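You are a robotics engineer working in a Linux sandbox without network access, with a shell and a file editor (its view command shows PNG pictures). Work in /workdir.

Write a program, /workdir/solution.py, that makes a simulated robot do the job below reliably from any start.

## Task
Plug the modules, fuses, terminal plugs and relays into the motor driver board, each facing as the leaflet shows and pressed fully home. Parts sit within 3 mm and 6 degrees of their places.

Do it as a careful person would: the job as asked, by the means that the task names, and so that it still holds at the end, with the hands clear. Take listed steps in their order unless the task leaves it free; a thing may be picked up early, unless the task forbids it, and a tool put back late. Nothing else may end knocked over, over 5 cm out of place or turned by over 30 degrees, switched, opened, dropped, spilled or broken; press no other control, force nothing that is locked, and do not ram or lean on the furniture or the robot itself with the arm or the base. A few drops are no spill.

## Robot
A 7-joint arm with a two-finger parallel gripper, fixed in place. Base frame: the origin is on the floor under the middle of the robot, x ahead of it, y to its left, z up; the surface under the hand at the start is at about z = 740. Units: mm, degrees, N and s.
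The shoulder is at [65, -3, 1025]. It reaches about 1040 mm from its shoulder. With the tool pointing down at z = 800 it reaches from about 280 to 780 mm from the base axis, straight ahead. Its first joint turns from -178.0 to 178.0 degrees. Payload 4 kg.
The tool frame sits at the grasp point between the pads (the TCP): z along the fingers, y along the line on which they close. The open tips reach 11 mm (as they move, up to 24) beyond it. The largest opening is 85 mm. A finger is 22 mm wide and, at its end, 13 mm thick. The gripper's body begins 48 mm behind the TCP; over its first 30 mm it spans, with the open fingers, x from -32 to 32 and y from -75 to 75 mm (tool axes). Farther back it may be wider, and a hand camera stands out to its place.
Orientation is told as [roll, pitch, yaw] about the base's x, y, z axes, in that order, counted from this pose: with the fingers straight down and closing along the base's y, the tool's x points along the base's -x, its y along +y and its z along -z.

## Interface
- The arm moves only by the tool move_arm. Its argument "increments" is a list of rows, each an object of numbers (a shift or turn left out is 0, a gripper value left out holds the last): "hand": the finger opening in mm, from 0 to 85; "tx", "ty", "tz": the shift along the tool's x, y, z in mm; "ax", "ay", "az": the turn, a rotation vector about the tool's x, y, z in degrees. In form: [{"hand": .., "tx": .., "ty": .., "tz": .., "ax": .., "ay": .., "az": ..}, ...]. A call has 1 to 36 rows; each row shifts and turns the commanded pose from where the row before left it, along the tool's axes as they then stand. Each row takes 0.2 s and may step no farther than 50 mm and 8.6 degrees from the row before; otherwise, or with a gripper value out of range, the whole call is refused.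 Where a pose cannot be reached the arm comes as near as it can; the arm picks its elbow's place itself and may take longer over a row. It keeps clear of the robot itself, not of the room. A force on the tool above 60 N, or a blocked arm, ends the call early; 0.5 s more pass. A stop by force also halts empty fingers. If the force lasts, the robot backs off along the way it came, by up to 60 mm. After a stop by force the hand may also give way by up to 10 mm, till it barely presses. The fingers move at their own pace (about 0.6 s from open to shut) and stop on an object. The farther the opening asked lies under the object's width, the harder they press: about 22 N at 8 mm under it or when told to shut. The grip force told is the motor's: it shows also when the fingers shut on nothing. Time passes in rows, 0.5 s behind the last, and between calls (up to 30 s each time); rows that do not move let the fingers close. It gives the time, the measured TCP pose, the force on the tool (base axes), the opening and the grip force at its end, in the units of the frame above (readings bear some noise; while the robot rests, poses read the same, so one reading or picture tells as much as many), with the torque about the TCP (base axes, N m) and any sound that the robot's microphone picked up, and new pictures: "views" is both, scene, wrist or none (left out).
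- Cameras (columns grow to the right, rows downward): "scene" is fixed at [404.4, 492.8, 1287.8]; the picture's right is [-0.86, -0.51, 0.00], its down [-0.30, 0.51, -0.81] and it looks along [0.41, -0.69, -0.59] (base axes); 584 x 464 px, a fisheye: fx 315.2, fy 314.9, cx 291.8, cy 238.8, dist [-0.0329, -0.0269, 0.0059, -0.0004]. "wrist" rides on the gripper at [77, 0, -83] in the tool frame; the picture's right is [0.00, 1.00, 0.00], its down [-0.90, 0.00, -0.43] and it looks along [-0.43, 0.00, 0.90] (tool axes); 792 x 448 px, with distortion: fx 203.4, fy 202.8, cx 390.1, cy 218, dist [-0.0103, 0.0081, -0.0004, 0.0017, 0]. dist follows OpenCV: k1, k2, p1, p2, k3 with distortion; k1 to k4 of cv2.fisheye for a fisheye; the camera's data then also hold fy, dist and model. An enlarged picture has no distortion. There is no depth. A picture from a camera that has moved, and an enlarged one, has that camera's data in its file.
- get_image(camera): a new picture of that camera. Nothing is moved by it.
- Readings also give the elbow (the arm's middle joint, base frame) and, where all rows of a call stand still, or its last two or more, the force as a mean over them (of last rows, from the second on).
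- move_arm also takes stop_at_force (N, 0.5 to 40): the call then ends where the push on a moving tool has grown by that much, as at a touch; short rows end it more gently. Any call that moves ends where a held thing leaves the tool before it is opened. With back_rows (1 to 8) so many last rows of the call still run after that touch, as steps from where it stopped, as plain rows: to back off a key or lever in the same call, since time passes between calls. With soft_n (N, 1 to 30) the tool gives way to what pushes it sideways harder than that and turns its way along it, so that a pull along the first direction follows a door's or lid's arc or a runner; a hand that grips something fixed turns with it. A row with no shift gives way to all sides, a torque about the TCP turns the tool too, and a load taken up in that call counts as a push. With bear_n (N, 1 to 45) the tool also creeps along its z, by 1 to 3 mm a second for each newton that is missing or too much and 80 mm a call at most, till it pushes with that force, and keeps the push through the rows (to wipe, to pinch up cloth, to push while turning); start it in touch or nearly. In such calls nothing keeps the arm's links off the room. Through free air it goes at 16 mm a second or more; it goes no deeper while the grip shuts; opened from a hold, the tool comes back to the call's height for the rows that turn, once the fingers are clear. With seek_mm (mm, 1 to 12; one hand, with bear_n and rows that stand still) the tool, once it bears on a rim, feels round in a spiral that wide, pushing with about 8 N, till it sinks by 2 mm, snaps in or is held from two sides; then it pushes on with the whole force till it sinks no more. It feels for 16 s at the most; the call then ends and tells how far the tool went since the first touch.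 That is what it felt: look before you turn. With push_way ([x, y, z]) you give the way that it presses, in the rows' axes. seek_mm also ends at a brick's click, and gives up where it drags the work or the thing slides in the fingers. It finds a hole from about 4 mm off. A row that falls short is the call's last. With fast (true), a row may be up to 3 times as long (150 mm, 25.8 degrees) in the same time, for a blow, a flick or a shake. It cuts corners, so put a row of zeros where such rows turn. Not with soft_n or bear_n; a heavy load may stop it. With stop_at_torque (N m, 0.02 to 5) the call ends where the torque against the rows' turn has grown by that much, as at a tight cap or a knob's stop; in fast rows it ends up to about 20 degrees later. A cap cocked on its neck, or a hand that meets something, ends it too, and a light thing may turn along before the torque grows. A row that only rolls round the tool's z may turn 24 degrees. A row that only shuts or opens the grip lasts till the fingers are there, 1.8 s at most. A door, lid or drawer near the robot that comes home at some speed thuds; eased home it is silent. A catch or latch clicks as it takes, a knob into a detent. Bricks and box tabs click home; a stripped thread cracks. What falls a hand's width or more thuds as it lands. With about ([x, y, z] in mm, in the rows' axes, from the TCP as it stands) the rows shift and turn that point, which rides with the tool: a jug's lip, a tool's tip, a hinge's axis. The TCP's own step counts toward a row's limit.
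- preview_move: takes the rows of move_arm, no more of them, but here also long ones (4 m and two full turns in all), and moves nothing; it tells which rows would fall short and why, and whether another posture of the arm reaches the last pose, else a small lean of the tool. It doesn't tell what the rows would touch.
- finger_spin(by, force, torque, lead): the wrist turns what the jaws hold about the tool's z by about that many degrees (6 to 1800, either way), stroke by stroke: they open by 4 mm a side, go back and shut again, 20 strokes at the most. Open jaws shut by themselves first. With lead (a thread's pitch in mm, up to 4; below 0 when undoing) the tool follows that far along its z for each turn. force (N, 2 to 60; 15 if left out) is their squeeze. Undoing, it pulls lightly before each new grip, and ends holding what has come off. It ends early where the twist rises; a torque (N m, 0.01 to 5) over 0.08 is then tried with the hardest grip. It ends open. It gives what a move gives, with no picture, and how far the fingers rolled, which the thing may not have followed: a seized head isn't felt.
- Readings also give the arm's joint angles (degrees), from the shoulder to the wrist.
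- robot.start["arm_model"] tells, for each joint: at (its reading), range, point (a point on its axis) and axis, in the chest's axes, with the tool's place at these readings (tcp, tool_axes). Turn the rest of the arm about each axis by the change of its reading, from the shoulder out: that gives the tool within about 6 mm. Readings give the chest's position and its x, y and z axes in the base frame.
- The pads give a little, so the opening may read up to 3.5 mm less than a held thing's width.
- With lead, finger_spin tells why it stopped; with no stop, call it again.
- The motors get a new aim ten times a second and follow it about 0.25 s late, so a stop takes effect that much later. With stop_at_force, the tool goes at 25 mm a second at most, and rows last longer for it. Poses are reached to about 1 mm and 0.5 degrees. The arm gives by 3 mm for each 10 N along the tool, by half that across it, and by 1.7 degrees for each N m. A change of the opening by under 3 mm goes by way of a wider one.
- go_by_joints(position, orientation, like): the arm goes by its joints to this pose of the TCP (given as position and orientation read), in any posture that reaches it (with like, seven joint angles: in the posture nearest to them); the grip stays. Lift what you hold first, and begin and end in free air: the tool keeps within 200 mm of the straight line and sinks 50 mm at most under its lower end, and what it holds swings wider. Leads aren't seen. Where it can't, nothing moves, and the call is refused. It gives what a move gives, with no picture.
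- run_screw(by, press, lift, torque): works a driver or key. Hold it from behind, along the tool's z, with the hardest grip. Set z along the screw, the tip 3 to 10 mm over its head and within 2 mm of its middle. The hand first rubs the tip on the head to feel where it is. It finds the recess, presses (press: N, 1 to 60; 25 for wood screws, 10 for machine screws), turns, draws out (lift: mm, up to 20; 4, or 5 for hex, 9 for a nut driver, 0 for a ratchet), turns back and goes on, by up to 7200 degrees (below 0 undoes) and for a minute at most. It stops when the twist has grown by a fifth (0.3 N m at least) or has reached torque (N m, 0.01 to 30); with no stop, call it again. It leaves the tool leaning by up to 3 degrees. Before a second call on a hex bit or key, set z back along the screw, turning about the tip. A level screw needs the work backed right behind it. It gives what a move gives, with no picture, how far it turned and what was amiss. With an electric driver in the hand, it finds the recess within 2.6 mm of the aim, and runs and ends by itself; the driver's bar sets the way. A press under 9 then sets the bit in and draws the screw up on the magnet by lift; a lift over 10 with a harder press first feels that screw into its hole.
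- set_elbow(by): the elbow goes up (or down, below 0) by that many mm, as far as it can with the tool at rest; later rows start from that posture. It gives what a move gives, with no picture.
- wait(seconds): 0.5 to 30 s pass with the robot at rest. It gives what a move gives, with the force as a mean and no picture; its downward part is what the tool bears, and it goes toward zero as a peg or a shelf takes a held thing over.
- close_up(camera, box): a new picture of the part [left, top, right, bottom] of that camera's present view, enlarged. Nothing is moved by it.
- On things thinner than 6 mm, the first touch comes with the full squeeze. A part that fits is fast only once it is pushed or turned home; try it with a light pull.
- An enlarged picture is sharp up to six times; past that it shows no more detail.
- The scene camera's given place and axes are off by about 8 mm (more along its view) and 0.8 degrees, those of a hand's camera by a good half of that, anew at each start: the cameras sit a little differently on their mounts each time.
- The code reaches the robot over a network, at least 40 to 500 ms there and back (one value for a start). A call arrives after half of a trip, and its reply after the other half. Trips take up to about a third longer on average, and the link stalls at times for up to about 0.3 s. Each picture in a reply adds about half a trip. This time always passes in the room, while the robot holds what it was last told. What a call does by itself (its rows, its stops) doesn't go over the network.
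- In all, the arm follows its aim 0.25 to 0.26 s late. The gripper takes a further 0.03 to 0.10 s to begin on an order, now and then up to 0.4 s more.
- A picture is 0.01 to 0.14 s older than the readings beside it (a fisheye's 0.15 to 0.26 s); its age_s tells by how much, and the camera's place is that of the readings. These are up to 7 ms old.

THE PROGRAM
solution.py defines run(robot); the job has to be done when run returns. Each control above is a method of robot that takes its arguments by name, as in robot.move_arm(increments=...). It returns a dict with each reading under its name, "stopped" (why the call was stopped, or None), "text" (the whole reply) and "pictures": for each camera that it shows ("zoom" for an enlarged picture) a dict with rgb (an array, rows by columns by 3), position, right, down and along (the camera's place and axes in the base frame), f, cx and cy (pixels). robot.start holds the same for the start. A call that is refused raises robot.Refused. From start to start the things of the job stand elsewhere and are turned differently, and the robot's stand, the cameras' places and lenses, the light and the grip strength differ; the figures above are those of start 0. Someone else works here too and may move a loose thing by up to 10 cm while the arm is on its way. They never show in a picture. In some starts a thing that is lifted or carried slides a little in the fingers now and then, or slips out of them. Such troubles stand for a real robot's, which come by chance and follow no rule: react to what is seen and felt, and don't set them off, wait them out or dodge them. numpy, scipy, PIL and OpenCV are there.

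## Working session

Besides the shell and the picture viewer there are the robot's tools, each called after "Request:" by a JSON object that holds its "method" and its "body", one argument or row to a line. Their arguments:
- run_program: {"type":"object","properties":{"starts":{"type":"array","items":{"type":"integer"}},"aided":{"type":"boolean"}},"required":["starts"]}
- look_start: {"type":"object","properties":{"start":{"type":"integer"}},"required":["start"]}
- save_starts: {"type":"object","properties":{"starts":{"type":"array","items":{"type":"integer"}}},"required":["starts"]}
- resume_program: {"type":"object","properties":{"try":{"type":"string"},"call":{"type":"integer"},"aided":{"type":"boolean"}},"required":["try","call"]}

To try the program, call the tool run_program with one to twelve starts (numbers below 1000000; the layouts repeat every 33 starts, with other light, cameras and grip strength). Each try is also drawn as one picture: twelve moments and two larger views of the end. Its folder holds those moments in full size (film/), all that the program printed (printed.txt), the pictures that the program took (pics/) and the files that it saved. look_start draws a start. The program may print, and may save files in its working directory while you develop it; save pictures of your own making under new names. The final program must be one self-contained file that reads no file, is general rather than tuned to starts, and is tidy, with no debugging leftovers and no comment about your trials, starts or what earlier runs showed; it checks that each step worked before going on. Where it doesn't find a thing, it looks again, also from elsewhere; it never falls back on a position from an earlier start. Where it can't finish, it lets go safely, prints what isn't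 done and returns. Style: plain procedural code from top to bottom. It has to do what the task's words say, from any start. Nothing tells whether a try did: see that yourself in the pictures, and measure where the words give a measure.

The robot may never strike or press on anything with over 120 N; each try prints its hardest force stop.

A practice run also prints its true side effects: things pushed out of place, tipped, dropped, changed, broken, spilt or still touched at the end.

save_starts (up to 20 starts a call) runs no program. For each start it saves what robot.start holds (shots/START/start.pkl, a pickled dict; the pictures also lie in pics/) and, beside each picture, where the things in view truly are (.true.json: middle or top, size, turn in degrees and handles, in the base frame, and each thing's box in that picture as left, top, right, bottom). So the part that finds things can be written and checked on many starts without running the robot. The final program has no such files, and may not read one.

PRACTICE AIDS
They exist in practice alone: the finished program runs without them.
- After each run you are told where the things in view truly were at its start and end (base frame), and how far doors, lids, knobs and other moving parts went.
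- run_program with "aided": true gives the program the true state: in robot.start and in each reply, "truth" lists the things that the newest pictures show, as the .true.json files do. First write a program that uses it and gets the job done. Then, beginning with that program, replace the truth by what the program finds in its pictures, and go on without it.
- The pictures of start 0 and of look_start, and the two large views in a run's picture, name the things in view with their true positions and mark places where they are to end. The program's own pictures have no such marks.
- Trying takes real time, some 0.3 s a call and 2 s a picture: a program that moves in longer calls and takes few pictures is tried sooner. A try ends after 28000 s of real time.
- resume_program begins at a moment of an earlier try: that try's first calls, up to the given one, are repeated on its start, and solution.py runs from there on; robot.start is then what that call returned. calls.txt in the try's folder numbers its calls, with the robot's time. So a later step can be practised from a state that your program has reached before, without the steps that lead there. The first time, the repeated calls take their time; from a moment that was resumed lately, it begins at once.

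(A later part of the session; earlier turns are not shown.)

```bash
cd /workdir; cat src/50_find.py
```

```text
# ---------------------------------------------------------------------------------------------
# Finding the board, the leaflet and the parts
# ---------------------------------------------------------------------------------------------

ON_TABLE = np.diag([0.0, 0, 1, 1, 1, 0])  # the twists that keep a thing flat on the table
SIGHT_ANGLE = 12  # between the tool's axis and the line of sight to what is looked at
PART_COLOURS = sorted({COLOUR[kind.colour] for kind in KINDS.values()})


def aimed(heading, slant, point, distance, roll=0):
    """Tool poses in which the camera sees a point from a distance, clear of the fingers.

    The line of sight leans by `slant` towards `heading` (the top of the picture), by `roll` aside.
    """
    axes = turn("z", heading + 180) @ turn("y", slant) @ turn("x", roll) @ TOOL_DOWN
    eyes = point - distance * axes[..., 2]
    axes = axes @ turn("y", SIGHT_ANGLE)
    return make_pose(axes, eyes - axes @ job.mount[:3, 3])


def bearing_of(point):
    x, y, _ = point - job.shoulder
    return np.degrees(np.arctan2(y, x))


def survey(round_):
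    """Pictures of the whole table from high above; each round has other points of view."""
    stations = [(bearing, 430, 0) for bearing in (58, 7, -44)]
    stations += [(bearing, 740, 17) for bearing in (-30, -5, 20, 45)]
    rise = max(job.table + 350 - job.aim[2, 3], 0) * (job.leaflet is None)
    slide(shifted(job.aim, rise * UP), 30)
    views = []
    for bearing, radius, slant in stations[::1 if bearing_of(job.tool[:3, 3]) > 0 else -1]:
        point = job.shoulder + radius * turn("z", bearing + 9 * np.sin(2 * round_))[:, 0]
        point[2] = job.table
        pose = aimed(bearing + 30 * np.sin(2 * round_), slant + 6 * round_, point, 450 + 2 * slant)
        try:
            travel(pose, 85)
        except Setback:
            continue
        views.append(look(point, 480))
    return views


def commonest_colour(views):
    """The colour that most of the pictures' pixels have."""
    pixels = np.vstack([view.rgb[::6, ::6].reshape(-1, 3) for view in views])
    logs = np.log(pixels + 8)
    hues = logs[:, [0, 2]] - logs[:, [1]]
    alike = np.ones(len(pixels), bool)
    for radius in (0.15, 0.08, 0.05):
        alike = np.linalg.norm(hues - np.median(hues[alike], axis=0), axis=1) < radius
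    return np.median(pixels[alike], axis=0)


def grid(length, width, spacing):
    """Points that fill a rectangle round the origin."""
    xs, ys = (np.linspace(-size / 2, size / 2, int(size / spacing) + 2) for size in (length, width))
    return np.array([(x, y, 0) for x in xs for y in ys])


def rim(length, width, spacing):
    return edge_points(np.array([box(0, 0, length, width, 0, 0)]), spacing)[0]


def fit_standing(marks, views, height):
    """The pose of a large thing that faces the robot more or less.

    A mark is some of its points, a colour (None for any but the table's), and +1 if the points
    have that colour or -1 if they don't.
    """
    layers = []
    for view in views:
        tone = tones(cv2.resize(view.rgb, None, fx=0.5, fy=0.5, interpolation=cv2.INTER_AREA))
        table = likeness(tone, COLOUR["table"])
        lens = np.diag([view.focal / 2, view.focal / 2, 1])
        lens[:2, 2] = (view.centre + 0.5) / 2 + 0.5
        for points, colour, sign in marks:
            values = 2 - table if colour is None else likeness(tone, COLOUR[colour]) - table - 1
            values = cv2.GaussianBlur(np.clip(values, -1, 1), (0, 0), 1)
            layers.append((lens @ inverse(view.camera)[:3], points, np.pad(sign * values, 1)))

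    def score(poses):
        total = np.zeros(len(poses))
        for projection, points, values in layers:
            matrix = projection @ poses
            image = np.swapaxes(matrix[:, :, :3] @ points.T + matrix[:, :, 3:], 1, 2)
            total += lookup(values, image[..., :2] / np.maximum(image[..., 2:], 1)).sum(1)
        return total

    positions = job.random.uniform([380, -350, height], [950, 450, height], (6000, 3))
    poses = make_pose(turn("z", job.random.uniform(-140, -40, len(positions))), positions)
    stages = [(150, 5, 8, 30), (50, 8, 3, 10), (10, 20, 0.8, 3)]
    return climb(score, poses, np.zeros(3), stages, ON_TABLE)[0][0]


def find_board(views):
    marks = [(np.r_[grid(260, 160, 30), rim(274, 174, 15)], "board", 1),
             (rim(286, 186, 15), "board", -1)]
    for low, high in FIXTURE.boxes[:2]:
        centre, (length, width, _) = np.r_[(low + high)[:2] / 2, high[2]], high - low
        marks += [(centre + rim(length - 10, width - 10, 20), "tray", 1),
                  (centre + rim(length + 10, width + 10, 20), "tray", -1)]
    return fit_standing(marks, views, job.table + BOARD_HEIGHT)


def find_leaflet(views):
    sheet = make_pose(turn("x", 90 - LEAFLET_LEAN)) @ make_pose(position=[0, LEAFLET_LENGTH / 2, 0])
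    inner, outer = (rim(LEAFLET_WIDTH + grow, LEAFLET_LENGTH + grow, 10) for grow in (-8, 14))
    face = grid(LEAFLET_WIDTH - 30, LEAFLET_LENGTH - 30, 45)
    marks = [(place(sheet, inner[inner[:, 1] < 60]), "white", 1), (place(sheet, face), None, 1),
             (place(sheet, outer[outer[:, 1] < 60]), None, -1)]
    return fit_standing(marks, views, job.table)


@lru_cache(maxsize=None)
def printed_outlines():
    """Points on the outlines that are printed round the sockets, and the lines' directions."""
    boxes = [box(x, y, *SOCKETS[KINDS[name].socket][3:], 0, 0) for _, name, x, y in PLACES]
    points, _, along = edge_points(np.array(boxes), 2.5)
    return points, along


def outlines_in_view(view, board):
    points = place(board, printed_outlines()[0])
    sockets = FIXTURE.boxes[-len(PLACES):] + [[-0.6, -0.6, 0], [0.6, 0.6, 0]]
    blockers = [(board, sockets), (view.tool, finger_boxes(view.opening, view.opening))]
    return inside(view, project(view, points), 10) & ~hidden(blockers, view.camera[:3, 3], points)


def apparent_board(view):
    """The board's pose as this one view shows it."""
    red = np.log(view.rgb[..., 0] + 20)
    lines = np.minimum(cv2.morphologyEx(red, cv2.MORPH_TOPHAT, np.ones((7, 7), np.uint8)), 0.6)
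    lines = cv2.GaussianBlur(lines, (0, 0), 1.8) - cv2.GaussianBlur(lines, (0, 0), 6)
    points = printed_outlines()[0][outlines_in_view(view, job.board)][::2]

    def score(poses):
        return lookup(lines, project(view, place_many(poses, points))).sum(1)

    twists = job.random.normal(size=(8000, 6)) * [0, 0, 0.01, 7, 7, 7]
    return climb(score, twisted(job.board, np.zeros(3), twists), np.zeros(3),
                 [(60, 8, 0.5, 2), (10, 20, 0.3, 0.7)])[0][0]


def match_outlines(view, board, reach):
    """The outline points that show in a view, their pixels and the lines' normals there."""
    seen = outlines_in_view(view, board)
    points, along = (values[seen] for values in printed_outlines())
    pixels, normals = image_normals(view, place(board, points), along @ board[:3, :3].T)
    lines = profiles(np.ascontiguousarray(view.rgb[..., 0]), pixels, normals, reach + 3)
    offsets, merit = best_peaks(lines[:, 3:-3], lines[:, 3:-3] - (lines[:, 6:] + lines[:, :-6]) / 2)
    clear = merit > 8
    return points[clear], (pixels + offsets[:, None] * normals)[clear], normals[clear]


def calibrate(views, boards, height=None):
    """Fit the camera's mount and the board's pose to the print; gives the share that agrees.

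    `boards` is where the board seems to be in each view, `height` its height if that is known.
    """
    def board_pose(values):
        return twisted(job.board, np.zeros(3), np.r_[0, 0, values[6:10]])

    def misses(values, matches):
        jitters = values[10:].reshape(-1, 3)
        errors = []
        for view, jitter, (points, pixels, normals) in zip(views, jitters, matches):
            camera = shifted(mounted(view.told, values[:6]), jitter)
            seen = project(view, place(board_pose(values), points), camera)
            errors.append(((seen - pixels) * normals).sum(1))
        return errors

    def residuals(values, matches):
        off_level = 0 if height is None else board_pose(values)[2, 3] - height
        errors = np.concatenate(misses(values, matches))
        return np.r_[errors / (1 + (errors / tolerance) ** 2) ** 0.25, 6 * values[10:], 9 * off_level]

    values = np.r_[job.mount_error, np.zeros(4 + 3 * len(views))]
    for reach, tolerance in ((4, 2.0), (3, 0.6), (3, 0.4)):
        matches = [match_outlines(view, board, reach) for view, board in zip(views, boards)]
        scales = np.r_[[0.01] * 3, [1] * 3, 0.01, np.ones(len(values) - 7)]
        values = least_squares(residuals, values, x_scale=scales, args=(matches,), max_nfev=25).x
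        for view in views:
            view.camera = mounted(view.told, values[:6])
        boards = [shifted(board_pose(values), -jitter) for jitter in values[10:].reshape(-1, 3)]
    shares = [np.mean(abs(errors) < 1) for errors in misses(values, matches)]
    job.mount_error, job.board = values[:6], board_pose(values)
    job.table = job.board[2, 3] - BOARD_HEIGHT
    return np.array(shares)


def view_poses(point, distance):
    """Free poses from which the camera sees a point, their directions of view and their costs."""
    heading, slant, roll = np.array(list(itertools.product(
        range(-135, 136, 15), range(-45, 46, 15), range(-40, 41, 20))), float).T
    poses = aimed(bearing_of(point) + heading, slant, point, distance, roll)
    directions = unit(point - (poses @ job.mount)[:, :3, 3])
    angles, strain = posture(poses)
    lowest = place_many(poses, corners(finger_boxes(85, 85)).reshape(-1, 3))[..., 2].min(1)
    usable = np.isfinite(strain) & (directions[:, 2] < -0.55) & (lowest > job.table + 52)
    usable[usable] = room_around(poses[usable], [85], surroundings(), 20) > 14
    poses, directions, angles, strain = (values[usable] for values in (poses, directions, angles, strain))
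    costs = strain + abs(angles - job.reading["joint angles"]).max(1) / 60
    for body_pose, boxes in surroundings()[1:]:
        for aside in np.r_[np.eye(3), -np.eye(3)[:2]] * 7:
            origin = place(inverse(body_pose), point + aside)
            if not ((origin > boxes[:, 0]) & (origin < boxes[:, 1])).all(1).any():
                costs += 0.7 * (cast(boxes, origin, -directions @ body_pose[:3, :3])[0] < distance)
    return poses, directions, costs


def look_anew(point, span, earlier, distance=190, wish=None):
    """A view of a point from another direction than the earlier ones, if possible along `wish`."""
    poses, directions, costs = (np.concatenate(values) for values in zip(
        view_poses(point, distance), view_poses(point, distance + 70)))
    costs += 1.5 * (np.linalg.norm((poses @ job.mount)[:, :3, 3] - point, axis=1) > distance + 30)
    for view in earlier:
        cosines = directions @ unit(point - view.camera[:3, 3])
        costs += np.maximum(58 - np.degrees(np.arccos(np.clip(cosines, -1, 1))), 0) / 8
    if wish is not None:
        costs -= 4 * directions @ wish
    for choice in np.argsort(costs)[:40:5]:
        try:
            travel(poses[choice], 85)
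        except Setback:
            continue
        return look(point, span)
    raise Setback("it can't be seen from near by")


def board_views(round_):
    """Views of the board from all round."""
    views = []
    for x, heading, slant in ((-50, -110, -28), (-50, -70, 30), (50, -25, 14), (0, 10, -18),
                              (50, 70, 30), (50, 110, -28)):
        point = place(job.board, np.array([x, 0.0, 0]))
        try:
            travel(aimed(heading + 15 * round_, slant - 5 * round_, point, 215))
        except Setback:
            continue
        views.append(look(point, 150))
    return views


def sightings(views, threshold=1.0):
    """Patches in the views that no known thing explains: their place and their colours' areas."""
    found = []
    for view in views:
        paint_backdrop(view)
        scale = pixels_per_mm(view, on_level(view, np.array([[396.0, 224.0]]), job.table)[0])
        maps = evidence(view, PART_COLOURS, 2.5 * scale)
        stack = np.array([maps[colour] for colour in PART_COLOURS])
        mask = cv2.GaussianBlur(stack.max(0), (0, 0), 1.6 * scale) > threshold
        count, labels = cv2.connectedComponents(mask.astype(np.uint8))
        for label in range(1, count):
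            rows, columns = np.nonzero(labels == label)
            centre = np.array([[columns.mean(), rows.mean()]])
            point = on_level(view, centre, job.table + 9)[0]
            cell = pixels_per_mm(view, point) ** -2
            radius = np.linalg.norm((point - job.shoulder)[:2])
            if 25 < len(rows) * cell < 3500 and 150 < radius < 950 and on_table(point):
                values = stack[:, rows, columns]
                areas = ((values > values.max(0) - 1) & (values > threshold)).sum(1) * cell
                found.append((point, areas))
    spots = []
    for point, areas in sorted(found, key=lambda patch: -patch[1].sum()):
        near = [spot for spot in spots if np.linalg.norm(spot.points[0] - point) < 24]
        if near:
            near[0].points.append(point)
            near[0].areas = near[0].areas + areas
        else:
            spots.append(SimpleNamespace(points=[point], areas=areas))
    for spot in spots:
        spot.point = np.mean(spot.points, axis=0)
        pixels = [project(view, spot.point) for view in views]
        chances = sum(inside(view, pixel, 4) and lookup(view.backdrop, pixel) != ANY_COLOUR
                      for view, pixel in zip(views, pixels))
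        spot.areas = dict(zip(PART_COLOURS, spot.areas / len(spot.points)))
        spot.share = len(spot.points) / max(chances, len(spot.points))
    return spots


def on_table(point):
    """Whether a point lies on the stretch of the table round the board."""
    x, y, _ = place(inverse(job.board), point)
    return abs(x) < 590 and -350 < y < 420


def free_spots(near, but=None, taken=()):
    """Points on the table within easy reach, the roomiest and nearest first."""
    points = grid(400, 1000, 20) + [500, job.board[1, 3], job.table]
    radii = np.linalg.norm((points - job.shoulder)[:, :2], axis=1)
    points = points[(radii > 380) & (radii < 620)]
    bodies = surroundings(but)[1:]
    bodies += [(make_pose(position=point), np.array([box(0, 0, 50, 50, 0, 9)])) for point in taken]
    gaps = clearance(make_pose(position=points), np.array([box(0, 0, 1, 1, 0, 40)]), bodies, 90)
    return points[np.argsort(np.linalg.norm(points - near, axis=1) - 12 * gaps)]


def feel_table(taken):
    """The table's height, from a light touch of the shut fingers away from the taken points."""
    for spot in free_spots(job.tool[:3, 3], taken=taken)[:40:15]:
        touch = make_pose(turn("z", bearing_of(spot) + 180) @ TOOL_DOWN, spot + tip_reach(0) * UP)
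        travel(shifted(touch, 60 * UP), 0)
        touched = (feel(shifted(touch, 6 * UP), 3, stride=5)
                   or feel(shifted(touch, -6 * UP), 3, stride=0.7))
        height = job.tool[2, 3] - tip_reach(0)
        slide(shifted(touch, 60 * UP))
        if touched and abs(height - job.table) < 3:
            return height
    return job.table


def set_up():
    """Find the board and the leaflet and calibrate the camera; gives the views of the table."""
    for round_ in range(3):
        job.table, job.mount_error = TABLE_GUESS, np.zeros(6)
        views = survey(round_)
        if len(views) < 3:
            continue
        job.table_colour = commonest_colour(views)
        job.board, job.leaflet = find_board(views), find_leaflet(views)
        close = board_views(round_)
        if len(close) < 4 or calibrate(close, [apparent_board(view) for view in close]).min() < 0.7:
            continue
        for view in views:
            view.camera = mounted(view.told, job.mount_error)
        job.leaflet = find_leaflet(views)
        height = feel_table([spot.point for spot in sightings(views)])
        calibrate(close, [job.board] * len(close), height + BOARD_HEIGHT)
        return views
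    raise Setback("the board wasn't found")


def missing():
    """The names of the parts that aren't accounted for, with their numbers."""
    return Counter(name for _, name, _, _ in PLACES) - Counter(
        part.name for part in job.loose + job.fitted)


def resemblance(name, spot):
    """How much a patch looks like a kind of part; 0 is the most."""
    kind = KINDS[name]
    own = spot.areas[COLOUR[kind.colour]]
    if kind.colour == "black":
        own = max(own, spot.areas[COLOUR["grey"]])
    foreign = max(spot.areas[COLOUR[colour]] for colour in ("orange", "red", "purple", "green")
                  if colour != kind.colour and (colour, kind.colour) != ("orange", "brown"))
    return np.log(spot.share) - abs(np.log((own + 10) / kind.area)) - foreign / 200


def overlaps(fit, parts):
    bodies = [part_body(part) for part in parts]
    return clearance(fit.pose[None], KINDS[fit.name].grips, bodies)[0] < -2


def face_hidden(fit):
    """Whether a display lies on its face, so that no view can tell which way round it is."""
    return fit.name == "display module" and fit.pose[2, 2] < -0.7


def inspect(point):
    """Look closely at a point and note the part that lies there; tells whether there is one."""
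    views, wish = [], None
    for count in range(1, 5):
        try:
            views.append(look_anew(point, 80, views, wish=wish))
        except Setback:
            return False
        spots = [spot for view in views[-2:] for spot in sightings([view], 0.5)
                 if np.linalg.norm(spot.point - point) < 32]
        names = [name for name in KINDS if any(resemblance(name, spot) > -2 for spot in spots)]
        if count == 1:
            continue
        fits = [search_pose(name, views[-3:], point, 7) for name in names]
        fits = [fit for fit in fits if fit.match > 0.5 and not overlaps(fit, job.loose + job.fitted)]
        if not fits:
            return False
        fit = max(fits, key=lambda fit: fit.merit)
        sure = fit.agreement > 0.5 and (fit.lead > 35 or face_hidden(fit))
        if sure or (count == 4 and fit.agreement > 0.38):
            job.loose.append(SimpleNamespace(name=fit.name, pose=fit.pose, failed=[],
                                             facing_known=fit.lead > 35, confirmed=False))
            return True
        if fit.agreement < 0.25 and count == 3:
            return False
        point, wish = middle_of(fit), -fit.pose[:3, 2] if fit.agreement > 0.38 else None
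    return False


def follow_up(views, threshold, least):
    """Inspect the patches in the views that look most like the missing parts, the nearest first."""
    spots, tried = sightings(views, threshold), Counter()
    while True:
        chosen = []
        for name, count in missing().items():
            ranked = sorted(spots, key=lambda spot: -resemblance(name, spot))[:count]
            chosen += [(name, spot) for spot in ranked
                       if resemblance(name, spot) > least and tried[name] < 6]
        if not chosen:
            return
        name, spot = min(chosen, key=lambda pair: np.linalg.norm(pair[1].point - job.tool[:3, 3]))
        known = len(job.loose)
        if inspect(spot.point) and name in missing() and job.loose[-1].name != name:
            if np.linalg.norm(middle_of(job.loose[-1]) - spot.point) > 14:
                inspect(spot.point)
        tried[name] += len(job.loose) == known
        spots = [other for other in spots if other is not spot and all(
            np.linalg.norm(middle_of(part) - other.point) > 16 for part in job.loose[known:])]


def search_for(name, near=None):
    """Look for a missing part: where it was last, then round there, then all over the table."""
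    if near is not None:
        point = np.r_[near[:2], near[2] - above_ground(near) + 8]
        views = []
        for span in (200, 300, 420):
            try:
                views.append(look_anew(point, span, views, distance=0.4 * span + 150, wish=-UP))
            except Setback:
                continue
            follow_up(views, 1.0, -1.5)
            if name not in missing():
                return
        if inspect(point) and name not in missing():
            return
    for round_ in range(3):
        follow_up(survey(round_ + 1 - job.searches % 2), 0.5 if round_ else 1.0, -2.5 - round_)
        if name not in missing():
            return
    job.searches += 1
```

```bash
cd /workdir; cat src/60_plan.py
```

```text
# ---------------------------------------------------------------------------------------------
# Choosing how to grip
# ---------------------------------------------------------------------------------------------

HOVER = 50  # how far above a grip the hand arrives and leaves


def pad_fits(face, along, aside):
    """Places for a pad on a face's points: how far it goes along and aside, and the grip's weakness."""
    depths, sides = face @ along, face @ aside
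    step = max(np.ptp(depths) / 14, 0.7)
    tips, offsets = (values.ravel() for values in np.meshgrid(
        np.arange(depths.min() + 2.5, depths.max() + 2, step),
        np.arange(-12, 12.1, 2) + (sides.min() + sides.max()) / 2))
    touched = ((depths < tips[:, None]) & (depths > tips[:, None] - 30)
               & (abs(sides - offsets[:, None]) < FINGER_WIDTH / 2)).astype(float)
    counts = np.maximum(touched.sum(1), 1)
    centres = touched @ face / counts[:, None]
    radii = np.sqrt(np.maximum(touched @ (face ** 2).sum(1) / counts - (centres ** 2).sum(1), 0.1))
    off_axis = np.linalg.norm(centres[:, :2], axis=1)
    off_pad = abs(centres @ aside - offsets)
    weakness = 5 / radii + 12 / np.sqrt(counts) + 0.7 * off_axis / radii + 0.04 * off_pad
    return tips, offsets, weakness


@lru_cache(maxsize=None)
def grasps(name):
    """All ways to grip a kind of part: the tool's poses in its frame, the widths and weaknesses."""
    kind, found = KINDS[name], []
    for (low, high), closing in itertools.product(kind.grips, (0, 1)):
        width, spans = high[closing] - low[closing], [np.arange(a + 0.35, b, 0.7) for a, b in zip(low, high)]
        spans[closing] = [0]
        face = np.array(list(itertools.product(*spans)))
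        across = np.eye(3)[closing]
        for angle in np.arange(-180, 180, 7.5):
            along = turn("xy"[closing], angle) @ -UP
            aside = np.cross(across, along)
            tips, offsets, weakness = pad_fits(face, along, aside)
            points = (np.outer(tips - tip_reach(width), along) + np.outer(offsets, aside)
                      + across * (low + high) / 2)
            for sign in (1, -1):
                poses = make_pose(np.c_[sign * aside, sign * across, along], points)
                boxes = np.r_[finger_boxes(width + 0.2, width + 8), hand_boxes(width)]
                good = weakness < min(weakness.min() + 5, 9)
                good[good] = clearance(poses[good], boxes, [(make_pose(), kind.solid)], 1) > 0
                found += [(pose, width, weak, len(found)) for pose, weak in zip(poses[good], weakness[good])]
    poses, widths, weakness, firsts = map(np.array, zip(*found))
    return SimpleNamespace(poses=poses, widths=widths, weakness=weakness, firsts=firsts)


def lean_of(poses):
    return np.degrees(np.arccos(np.clip(-poses[..., 2, 2], -1, 1)))


def way_out(tools):
    """The direction in which the open fingers come and go: as near to up as their pads allow."""
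    return unit(UP - tools[..., 2:3, 1] * tools[..., :3, 1])


def reach_costs(tools):
    """The arm's strain at tool poses and above them; infinite where it can't get there."""
    costs = np.where(lean_of(tools) < 66, 0.0, np.inf)
    for height in (0, HOVER):
        some = np.isfinite(costs)
        if some.any():
            costs[some] += posture(shifted(tools[some], height * UP))[1]
    return costs


def room_costs(tools, widths, openings, bodies, least=0.35):
    """How tight it is for the hand at tool poses and on its way there; infinite where it collides."""
    costs = np.zeros(len(tools))
    for width, opening in set(zip(widths, openings)):
        for height in (0, 6, 15, 30, HOVER):
            some = np.flatnonzero((widths == width) & (openings == opening) & np.isfinite(costs))
            if not len(some):
                break
            poses = shifted(tools[some], height * way_out(tools[some]))
            fingers = clearance(poses, finger_boxes(opening if height else width, opening), bodies, 2.5)
            hand = clearance(poses, hand_boxes(opening), bodies, 8)
            tight = np.where((fingers > least) & (hand > 3), 0.3 * (2.5 - fingers) + 0.15 * (8 - hand), np.inf)
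            costs[some] = np.maximum(costs[some], tight)
    return costs


def seat_of(spot):
    """The pose of the part that sits at one of the PLACES."""
    _, name, x, y = spot
    return job.board @ make_pose(position=[x, y, SOCKETS[KINDS[name].socket][2]])


def seats(name, seat):
    return [seat, seat @ make_pose(turn("z", 180))] if KINDS[name].symmetric else [seat]


def seating_costs(part, seat, poses, widths):
    """The cost of pushing a part into a seat with each of some grasps."""
    tools = seat @ poses
    costs = reach_costs(tools) + (lean_of(tools) / 40) ** 2
    some = np.isfinite(costs)
    costs[some] += room_costs(tools[some], widths[some], widths[some] + 6, surroundings(part))
    return costs


def lying_poses(name, point):
    """The poses in which a part may be set down at a point of the table, and their risks."""
    kind, poses, risks = KINDS[name], [], []
    for down, tip in rests(name):
        if tip > 7:
            pose = levelled(make_pose(position=-kind.middle), kind.middle, down)
            pose = shifted(pose, -place(pose, kind.hull)[:, 2].min() * UP)
            poses += list(make_pose(turn("z", np.arange(0, 360, 20)), point) @ pose)
            risks += [2.5 + 20 / tip] * 18
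    return np.array(poses), np.array(risks)


def outlook(part, seat, point):
    """What it costs to get a part into a seat, with or without setting it down at a point.

    Gives, for each grasp, the cost of seating it and of setting it down first; and, for each way
    of lying there, the pose, the cost from there on and the best next grasp.
    """
    options = grasps(part.name)
    direct = np.min([seating_costs(part, pose, options.poses, options.widths)
                     for pose in seats(part.name, seat)], axis=0) + options.weakness
    lying, risks = lying_poses(part.name, point)
    leaders, groups = np.unique(options.firsts, return_inverse=True)
    holds = np.empty((len(lying), len(direct)), np.float32)
    for first in range(0, len(lying), 18):
        tools = lying[first] @ options.poses
        costs = np.where(lean_of(tools) < 58, 0.5 * (lean_of(tools) / 45) ** 2, np.inf)
        some = np.isfinite(costs)
        costs[some] += room_costs(tools[some], options.widths[some], options.widths[some] + 10,
                                  [table_body()])
        turned = (lying[first:first + 18, None] @ options.poses[leaders]).reshape(-1, 4, 4)
        holds[first:first + 18] = costs + reach_costs(turned).reshape(18, -1)[:, groups]
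    onward = direct
    for _ in range(2):
        values = risks + (holds + onward).min(1)
        following = (holds + onward).argmin(1)
        aside = (holds + values[:, None]).min(0) + 0.6 * options.weakness
        onward = np.minimum(direct, aside)
    return SimpleNamespace(direct=direct, aside=aside, lying=lying, values=values, following=following)


def picking_costs(part, wanted, twist, spare):
    """The tool poses, openings and costs of the wanted grasps, where a part lies now.

    The fingers close `twist` degrees askew, which turns the part, and clear it by `spare` mm.
    """
    kind, options = KINDS[part.name], grasps(part.name)
    turned = twisted(part.pose, kind.middle, np.r_[0, 0, np.radians(twist), 0, 0, 0])
    tools, openings = turned @ options.poses, options.widths + 2 * spare
    if twist:
        spread = abs(place_many(inverse(tools), place(part.pose, kind.hull))[..., 1]).max(1)
        openings = 2 * np.ceil(spread + spare)
    costs = np.where(wanted & (openings <= 85), 0.5 * (lean_of(tools) / 45) ** 2, np.inf)
    some = np.isfinite(costs)
    costs[some] += reach_costs(tools[some])
    some = np.isfinite(costs)
    costs[some] += room_costs(tools[some], options.widths[some], openings[some], surroundings(part))
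    for failure in part.failed:
        costs += 3 * (np.einsum("nij,ij->n", options.poses[:, :3, :3], failure[:3, :3]) > 2.85)
    return tools, openings, costs + abs(twist) / 8 + 2 / spare


def plan_grip(part, seat):
    """The best way to take hold of a part for a seat, or None."""
    options = grasps(part.name)
    ahead = outlook(part, seat, free_spots(middle_of(part), part)[0])
    onward, best = np.minimum(ahead.direct, ahead.aside), None
    for twist, spare in itertools.product((0, 12, -12, 24, -24, 36, -36), (4.5, 2)):
        bound = np.inf if best is None else best.cost - abs(twist) / 8 - 2 / spare
        if not (onward < bound).any():
            continue
        tools, openings, costs = picking_costs(part, onward < bound, twist, spare)
        choice = (costs + onward).argmin()
        if costs[choice] + onward[choice] < (np.inf if best is None else best.cost):
            best = SimpleNamespace(
                part=part, grasp=options.poses[choice], width=options.widths[choice],
                tool=tools[choice], opening=openings[choice], cost=costs[choice] + onward[choice],
                direct=ahead.direct[choice] <= ahead.aside[choice])
    return best


def resting_places(part, seat):
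    """Tool poses that set the held part down well for its next grip, the best first."""
    options, bodies = grasps(part.name), surroundings(part)
    spots = free_spots(middle_of(part), part)
    for _ in range(5):
        ahead = outlook(part, seat, spots[0])
        tools, widths = ahead.lying @ inverse(part.grip), np.full(len(ahead.lying), part.width)
        costs = (np.minimum(ahead.values, 60) + reach_costs(tools) + 0.5 * (lean_of(tools) / 45) ** 2
                 + room_costs(tools, widths, widths + 8, bodies, least=-3))
        widths = options.widths[ahead.following]
        costs += np.minimum(room_costs(ahead.lying @ options.poses[ahead.following], widths,
                                       widths + 9, bodies), 6)
        costs += abs(posture(tools)[0] - job.reading["joint angles"]).max(1) / 300
        yield from (tools[choice] for choice in np.argsort(costs)[:3] if np.isfinite(costs[choice]))
        spots = spots[np.linalg.norm(spots - spots[0], axis=1) > 90]
```

```bash
cd /workdir; cat src/70_work.py
```

```text
# ---------------------------------------------------------------------------------------------
# Picking, setting down and plugging in
# ---------------------------------------------------------------------------------------------

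SQUEEZE = 10  # how far under a part's width the fingers are told to shut


def without(parts, part):
    return [other for other in parts if other is not part]


def view_of(part):
    view = look(middle_of(part), 70)
    paint_backdrop(view, part)
    return view


def still_there(part):
    """Whether a loose part lies where it was seen, judged from where the hand is now."""
    view = view_of(part)
    stiffness = np.diag([3000.0] * 3 + [2, 2, 20])
    pose, agreement = fit_edges(part.name, part.pose, [view], prior=(part.pose, stiffness))
    distance, angle = apart(pose, part.pose, KINDS[part.name].middle)
    return agreement > 0.33 and distance < 1.8 and angle < 6


def holds(part):
    return -3.5 < job.reading["opening"] - part.width < 2.5


def pick(plan):
    """Take hold of a loose part and lift it."""
    part, tool, out = plan.part, plan.tool, way_out(plan.tool)
    part.failed.append(plan.grasp)
    travel(shifted(tool, HOVER * out), plan.opening)
    if not still_there(part) and not part.confirmed:
        part.failed.pop()
        raise Setback("it isn't where it was")
    slide(shifted(tool, 30 * out))
    if not feel(shifted(tool, 4 * out), 4, stride=4):
        feel(tool, 3, stride=1)
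    if apart(job.tool, tool)[0] > 2.5:
        raise Setback("the fingers met something on their way down")
    edge_to(tool)
    before = job.tool
    set_fingers(max(plan.width - SQUEEZE, 0))
    part.width, part.grip = plan.width, inverse(plan.grasp)
    part.grip[[0, 2], 3] += (inverse(before) @ tool)[[0, 2], 3]
    if not holds(part):
        set_fingers(plan.opening)
        raise Setback(f"the fingers didn't close on it as planned")
    part.first_grip, job.held = part.grip, part
    slide(shifted(tool, 6 * UP), stride=3)
    slide(shifted(tool, HOVER * UP), stride=15)
    measure_grip(part)


def measure_grip(part):
    """See how the held part sits in the fingers; it can only slide and turn along the pads."""
    if not holds(part):
        raise Setback("it slipped out of the fingers")
    name, middle, view = part.name, KINDS[part.name].middle, view_of(part)
    axes, expected = np.kron(np.eye(2), job.tool[:3, :3]), job.tool @ part.first_grip
    firm, loose = (axes @ np.diag([2e4, turning, 2e4, sliding, 10, sliding]) @ axes.T
                   for turning, sliding in ((2000, 4), (20, 0.2)))
    pose, agreement = fit_edges(name, expected, [view], prior=(expected, firm))
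    distance, angle = apart(pose, expected, middle)
    if agreement < 0.5 or distance > 1.2 or angle > 3:
        slips = np.array([(0, np.radians(turned), 0, x, 0, z) for turned in (0, -20, 20)
                          for x, z in ((0, 0), (4, 0), (-4, 0), (0, 4), (0, -4))])
        fit = best_fit(name, [pose, *twisted(expected, middle, slips @ axes.T)], [view],
                       prior=(expected, loose))
        if fit.agreement > agreement + 0.06:
            pose, agreement = fit.pose, fit.agreement
            part.first_grip = inverse(job.tool) @ pose
    if not part.facing_known:
        fit = best_fit(name, [pose, pose @ make_pose(turn("z", 180))], [view], prior=None)
        part.facing_known = fit.lead > 25
        if part.facing_known and apart(fit.pose, pose)[1] > 90:
            pose = pose @ make_pose(turn("z", 180))
            part.first_grip = part.first_grip @ make_pose(turn("z", 180))
    part.pose, part.grip = pose, inverse(job.tool) @ pose
    return agreement


def let_go(part, spare):
    """Ease off, open the fingers by `spare` mm and draw them away."""
    follow([shifted(job.tool, 0.2 * UP)] * 2)
    job.held = None
    set_fingers(min(part.width + spare, 85), rows=3)
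    start, out = job.aim, way_out(job.aim)
    slide(shifted(start, 10 * out), stride=5)
    slide(shifted(start, HOVER * out))


def lower_until_touch(goal):
    if not feel(shifted(goal, 5 * UP), 4, stride=4):
        feel(shifted(goal, -3 * UP), 2.5, stride=0.8)


def put_aside(part, seat):
    """Set the held part down on a free stretch of the table, so that it can be gripped better."""
    for tool in resting_places(part, seat):
        lying = tool @ part.grip
        try:
            travel(shifted(tool, HOVER * UP))
        except Setback:
            if not holds(part):
                raise
            continue
        measure_grip(part)
        if apart(lying @ inverse(part.grip), tool)[1] < 10:
            tool = lying @ inverse(part.grip)
        slide(shifted(tool, 25 * UP))
        lower_until_touch(tool)
        let_go(part, 10)
        return
    raise Setback("there is no place to set it down")


def push(home, start, limit):
    """Push down from `start` mm above the tool pose `home`, giving way to forces from the side.

    It ends at the snap, at a force of `limit`, or where it is clear that nothing sinks in.
    """
    idle, aside = np.array(job.reading["ft_force"]), np.zeros(3)
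    job.snapped = False
    for height in np.arange(start - 2.5, -30, -2.5):
        goal = shifted(home, aside + height * UP)
        moved = follow(straight(job.aim, goal, 1.3) + [goal])
        force, sunk = job.reading["ft_force"] - idle, start - (job.tool[2, 3] - home[2, 3])
        if job.snapped or not moved or force[2] > limit:
            break
        if limit < 30 and force[2] > 8 and sunk < 1.3:
            return False
        aside[:2] += force[:2] / 8 * (force[2] > 2)
    return True


def in_socket(name, pose, seat):
    """Whether the pins of a part at some pose are well inside the socket."""
    x, y, height = (inverse(seat) @ pose)[:3, 3]
    return np.hypot(x, y) < 2 and height < KINDS[name].pin_length - 2.2 and apart(pose, seat)[1] < 12


def best_seat(part, seat):
    """The seat, turned by half a turn if that suits the grip; None if the grip doesn't allow it."""
    poses, widths = inverse(part.grip)[None], np.array([part.width])
    costs = [seating_costs(part, shifted(pose, 3 * UP), poses, widths)[0]
             for pose in seats(part.name, seat)]
    return seats(part.name, seat)[np.argmin(costs)] if np.isfinite(min(costs)) else None


def plug_in(part, seat):
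    """Feel the held part into its socket and let go of it there; tells whether that worked."""
    pins = KINDS[part.name].pin_length
    seat = best_seat(part, seat)
    if seat is None:
        return False
    travel(shifted(seat @ inverse(part.grip), (pins + 40) * UP))
    for along, across in ((0, 0), (0.8, 0), (-0.8, 0), (0, 0.7), (0, -0.7), (1.7, 0), (-1.7, 0)):
        slide(shifted(seat @ inverse(part.grip), (pins + 12) * UP))
        if measure_grip(part) < 0.2 or best_seat(part, seat) is None:
            return False
        home = seat @ inverse(part.grip)
        closing = unit(home[:3, 1] * [1, 1, 0])
        home = shifted(home, along * np.cross(closing, UP) + across * closing)
        slide(shifted(home, (pins + 4) * UP), stride=8)
        edge_to(shifted(home, (pins + 1.5) * UP), 0.25)
        sank = push(home, pins, 22)
        if sank and not job.snapped:
            follow([shifted(job.tool, -1.5 * UP)] * 2)
            measure_grip(part)
        if job.snapped or sank and in_socket(part.name, part.pose, seat):
            let_go(part, 8)
            part.pose = seat
            return True
        slide(shifted(job.tool, (pins + 4) * UP), stride=4)
    return False


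def seen_height(part):
    """How far a plugged part stands above its seat, by a look from here; None if it isn't in."""
    view = view_of(part)
    stiffness = np.diag([300, 300, 3000, 20, 20, 0.05])
    fit = best_fit(part.name, [part.pose, shifted(part.pose, 3 * UP)], [view], (part.pose, stiffness))
    if fit.agreement < 0.25 or not in_socket(part.name, fit.pose, part.pose):
        return None
    return fit.pose[2, 3] - part.pose[2, 3]


def press_home(part):
    """Press a part that stands in its socket home with the fingertips."""
    opening, top = KINDS[part.name].press
    turns = turn("z", [0, 180] if opening else [0, 180, 90, 270]) @ TOOL_DOWN
    tools = part.pose @ make_pose(turns, (top + tip_reach(opening)) * UP)
    openings = np.full(len(tools), opening)
    costs = reach_costs(tools) + room_costs(tools, openings, openings, surroundings(part))
    costs += abs(posture(tools)[0] - job.reading["joint angles"]).max(1) / 200
    tool = tools[costs.argmin()]
    travel(shifted(tool, 45 * UP), opening)
    slide(shifted(tool, 8 * UP))
    push(tool, 8, 32)
    slide(shifted(tool, 60 * UP), opening=60 if False else None)


def make_sure(part):
    """See that a plugged part is home, and press it if it isn't; tells whether it is home."""
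    snapped = job.snapped
    height = seen_height(part)
    if snapped and height is not None and height < 1.3:
        return True
    for _ in range(2):
        view = look_anew(middle_of(part), 70, [])
        height = seen_height(part)
        if height is None:
            return False
        if snapped and height < 1.3:
            return True
        press_home(part)
        snapped = True
    return False


def get_free():
    """After a setback: put down what is still held and lift the hand clear of everything."""
    part = job.held
    if part is not None and holds(part):
        height = above_ground(place(part.pose, KINDS[part.name].hull)).min()
        lower_until_touch(shifted(job.tool, -max(height, 0) * UP))
        let_go(part, 10)
    job.held = None
    tips = place(job.tool, corners(finger_boxes(0, 85)).reshape(-1, 3))[:, 2].min()
    if tips < job.table + HOVER:
        slide(shifted(job.tool, (job.table + HOVER + 5 - tips) * UP), stride=8)


def look_again(part):
    """Forget where a part was and find it afresh."""
    job.loose, job.fitted = without(job.loose, part), without(job.fitted, part)
    point = middle_of(part)
    if part.name in missing() and not (above_ground(point) < 30 and inspect(point)
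                                       and part.name not in missing()):
        search_for(part.name, point)
    for other in job.loose:
        if other.name == part.name and apart(other.pose, part.pose)[0] < 2.5:
            other.failed, other.confirmed = part.failed, True


def choose(name, seat):
    """A plan for taking one of the loose parts of a kind, the nearest first."""
    if not any(part.name == name for part in job.loose):
        search_for(name)
    parts = [part for part in job.loose if part.name == name]
    for part in sorted(parts, key=lambda part: apart(part.pose, job.tool)[0]):
        plan = plan_grip(part, seat)
        if plan is not None:
            return plan
    return None


def fit_part(spot):
    """Get a part into one of the PLACES; tells whether it is home."""
    label, name, _, _ = spot
    seat = seat_of(spot)
    for _ in range(10):
        plan = choose(name, seat)
        if plan is None:
            return False
        part = plan.part
        try:
            pick(plan)
            if plan.direct and plug_in(part, seat):
                job.loose, job.fitted = without(job.loose, part), job.fitted + [part]
                if make_sure(part):
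                    return True
            else:
                put_aside(part, seat)
        except Setback as setback:
            print(f"{label}: {setback}")
            get_free()
        look_again(part)
    return False


def begin(robot):
    """Note what the robot tells of itself at the start."""
    job.robot, job.random = robot, np.random.default_rng(0)
    job.held, job.board, job.leaflet, job.loose, job.fitted = None, None, None, [], []
    job.snapped, job.searches = False, 0
    note(robot.start)
    job.aim = job.tool
    job.shoulder = np.array([60.0, 0, 1025])
    wrist = robot.start["pictures"]["wrist"]
    job.mount = inverse(job.tool) @ camera_pose(wrist)
    job.lens = SimpleNamespace(size=np.array(wrist["rgb"].shape[1::-1]), focal=wrist["f"],
                               centre=np.array([wrist["cx"], wrist["cy"]]))


def run(robot):
    begin(robot)
    todo = list(PLACES)
    try:
        follow_up(set_up(), 1.0, -2.5)
        for _ in range(2):
            todo = [spot for spot in todo if not fit_part(spot)]
        slide(shifted(job.tool, 80 * UP))
    except (Setback, robot.Refused) as setback:
        print(f"Stopped: {setback}")
        get_free()
    print("Not done: " + ", ".join(spot[0] for spot in todo) if todo else "All parts are home.")
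```

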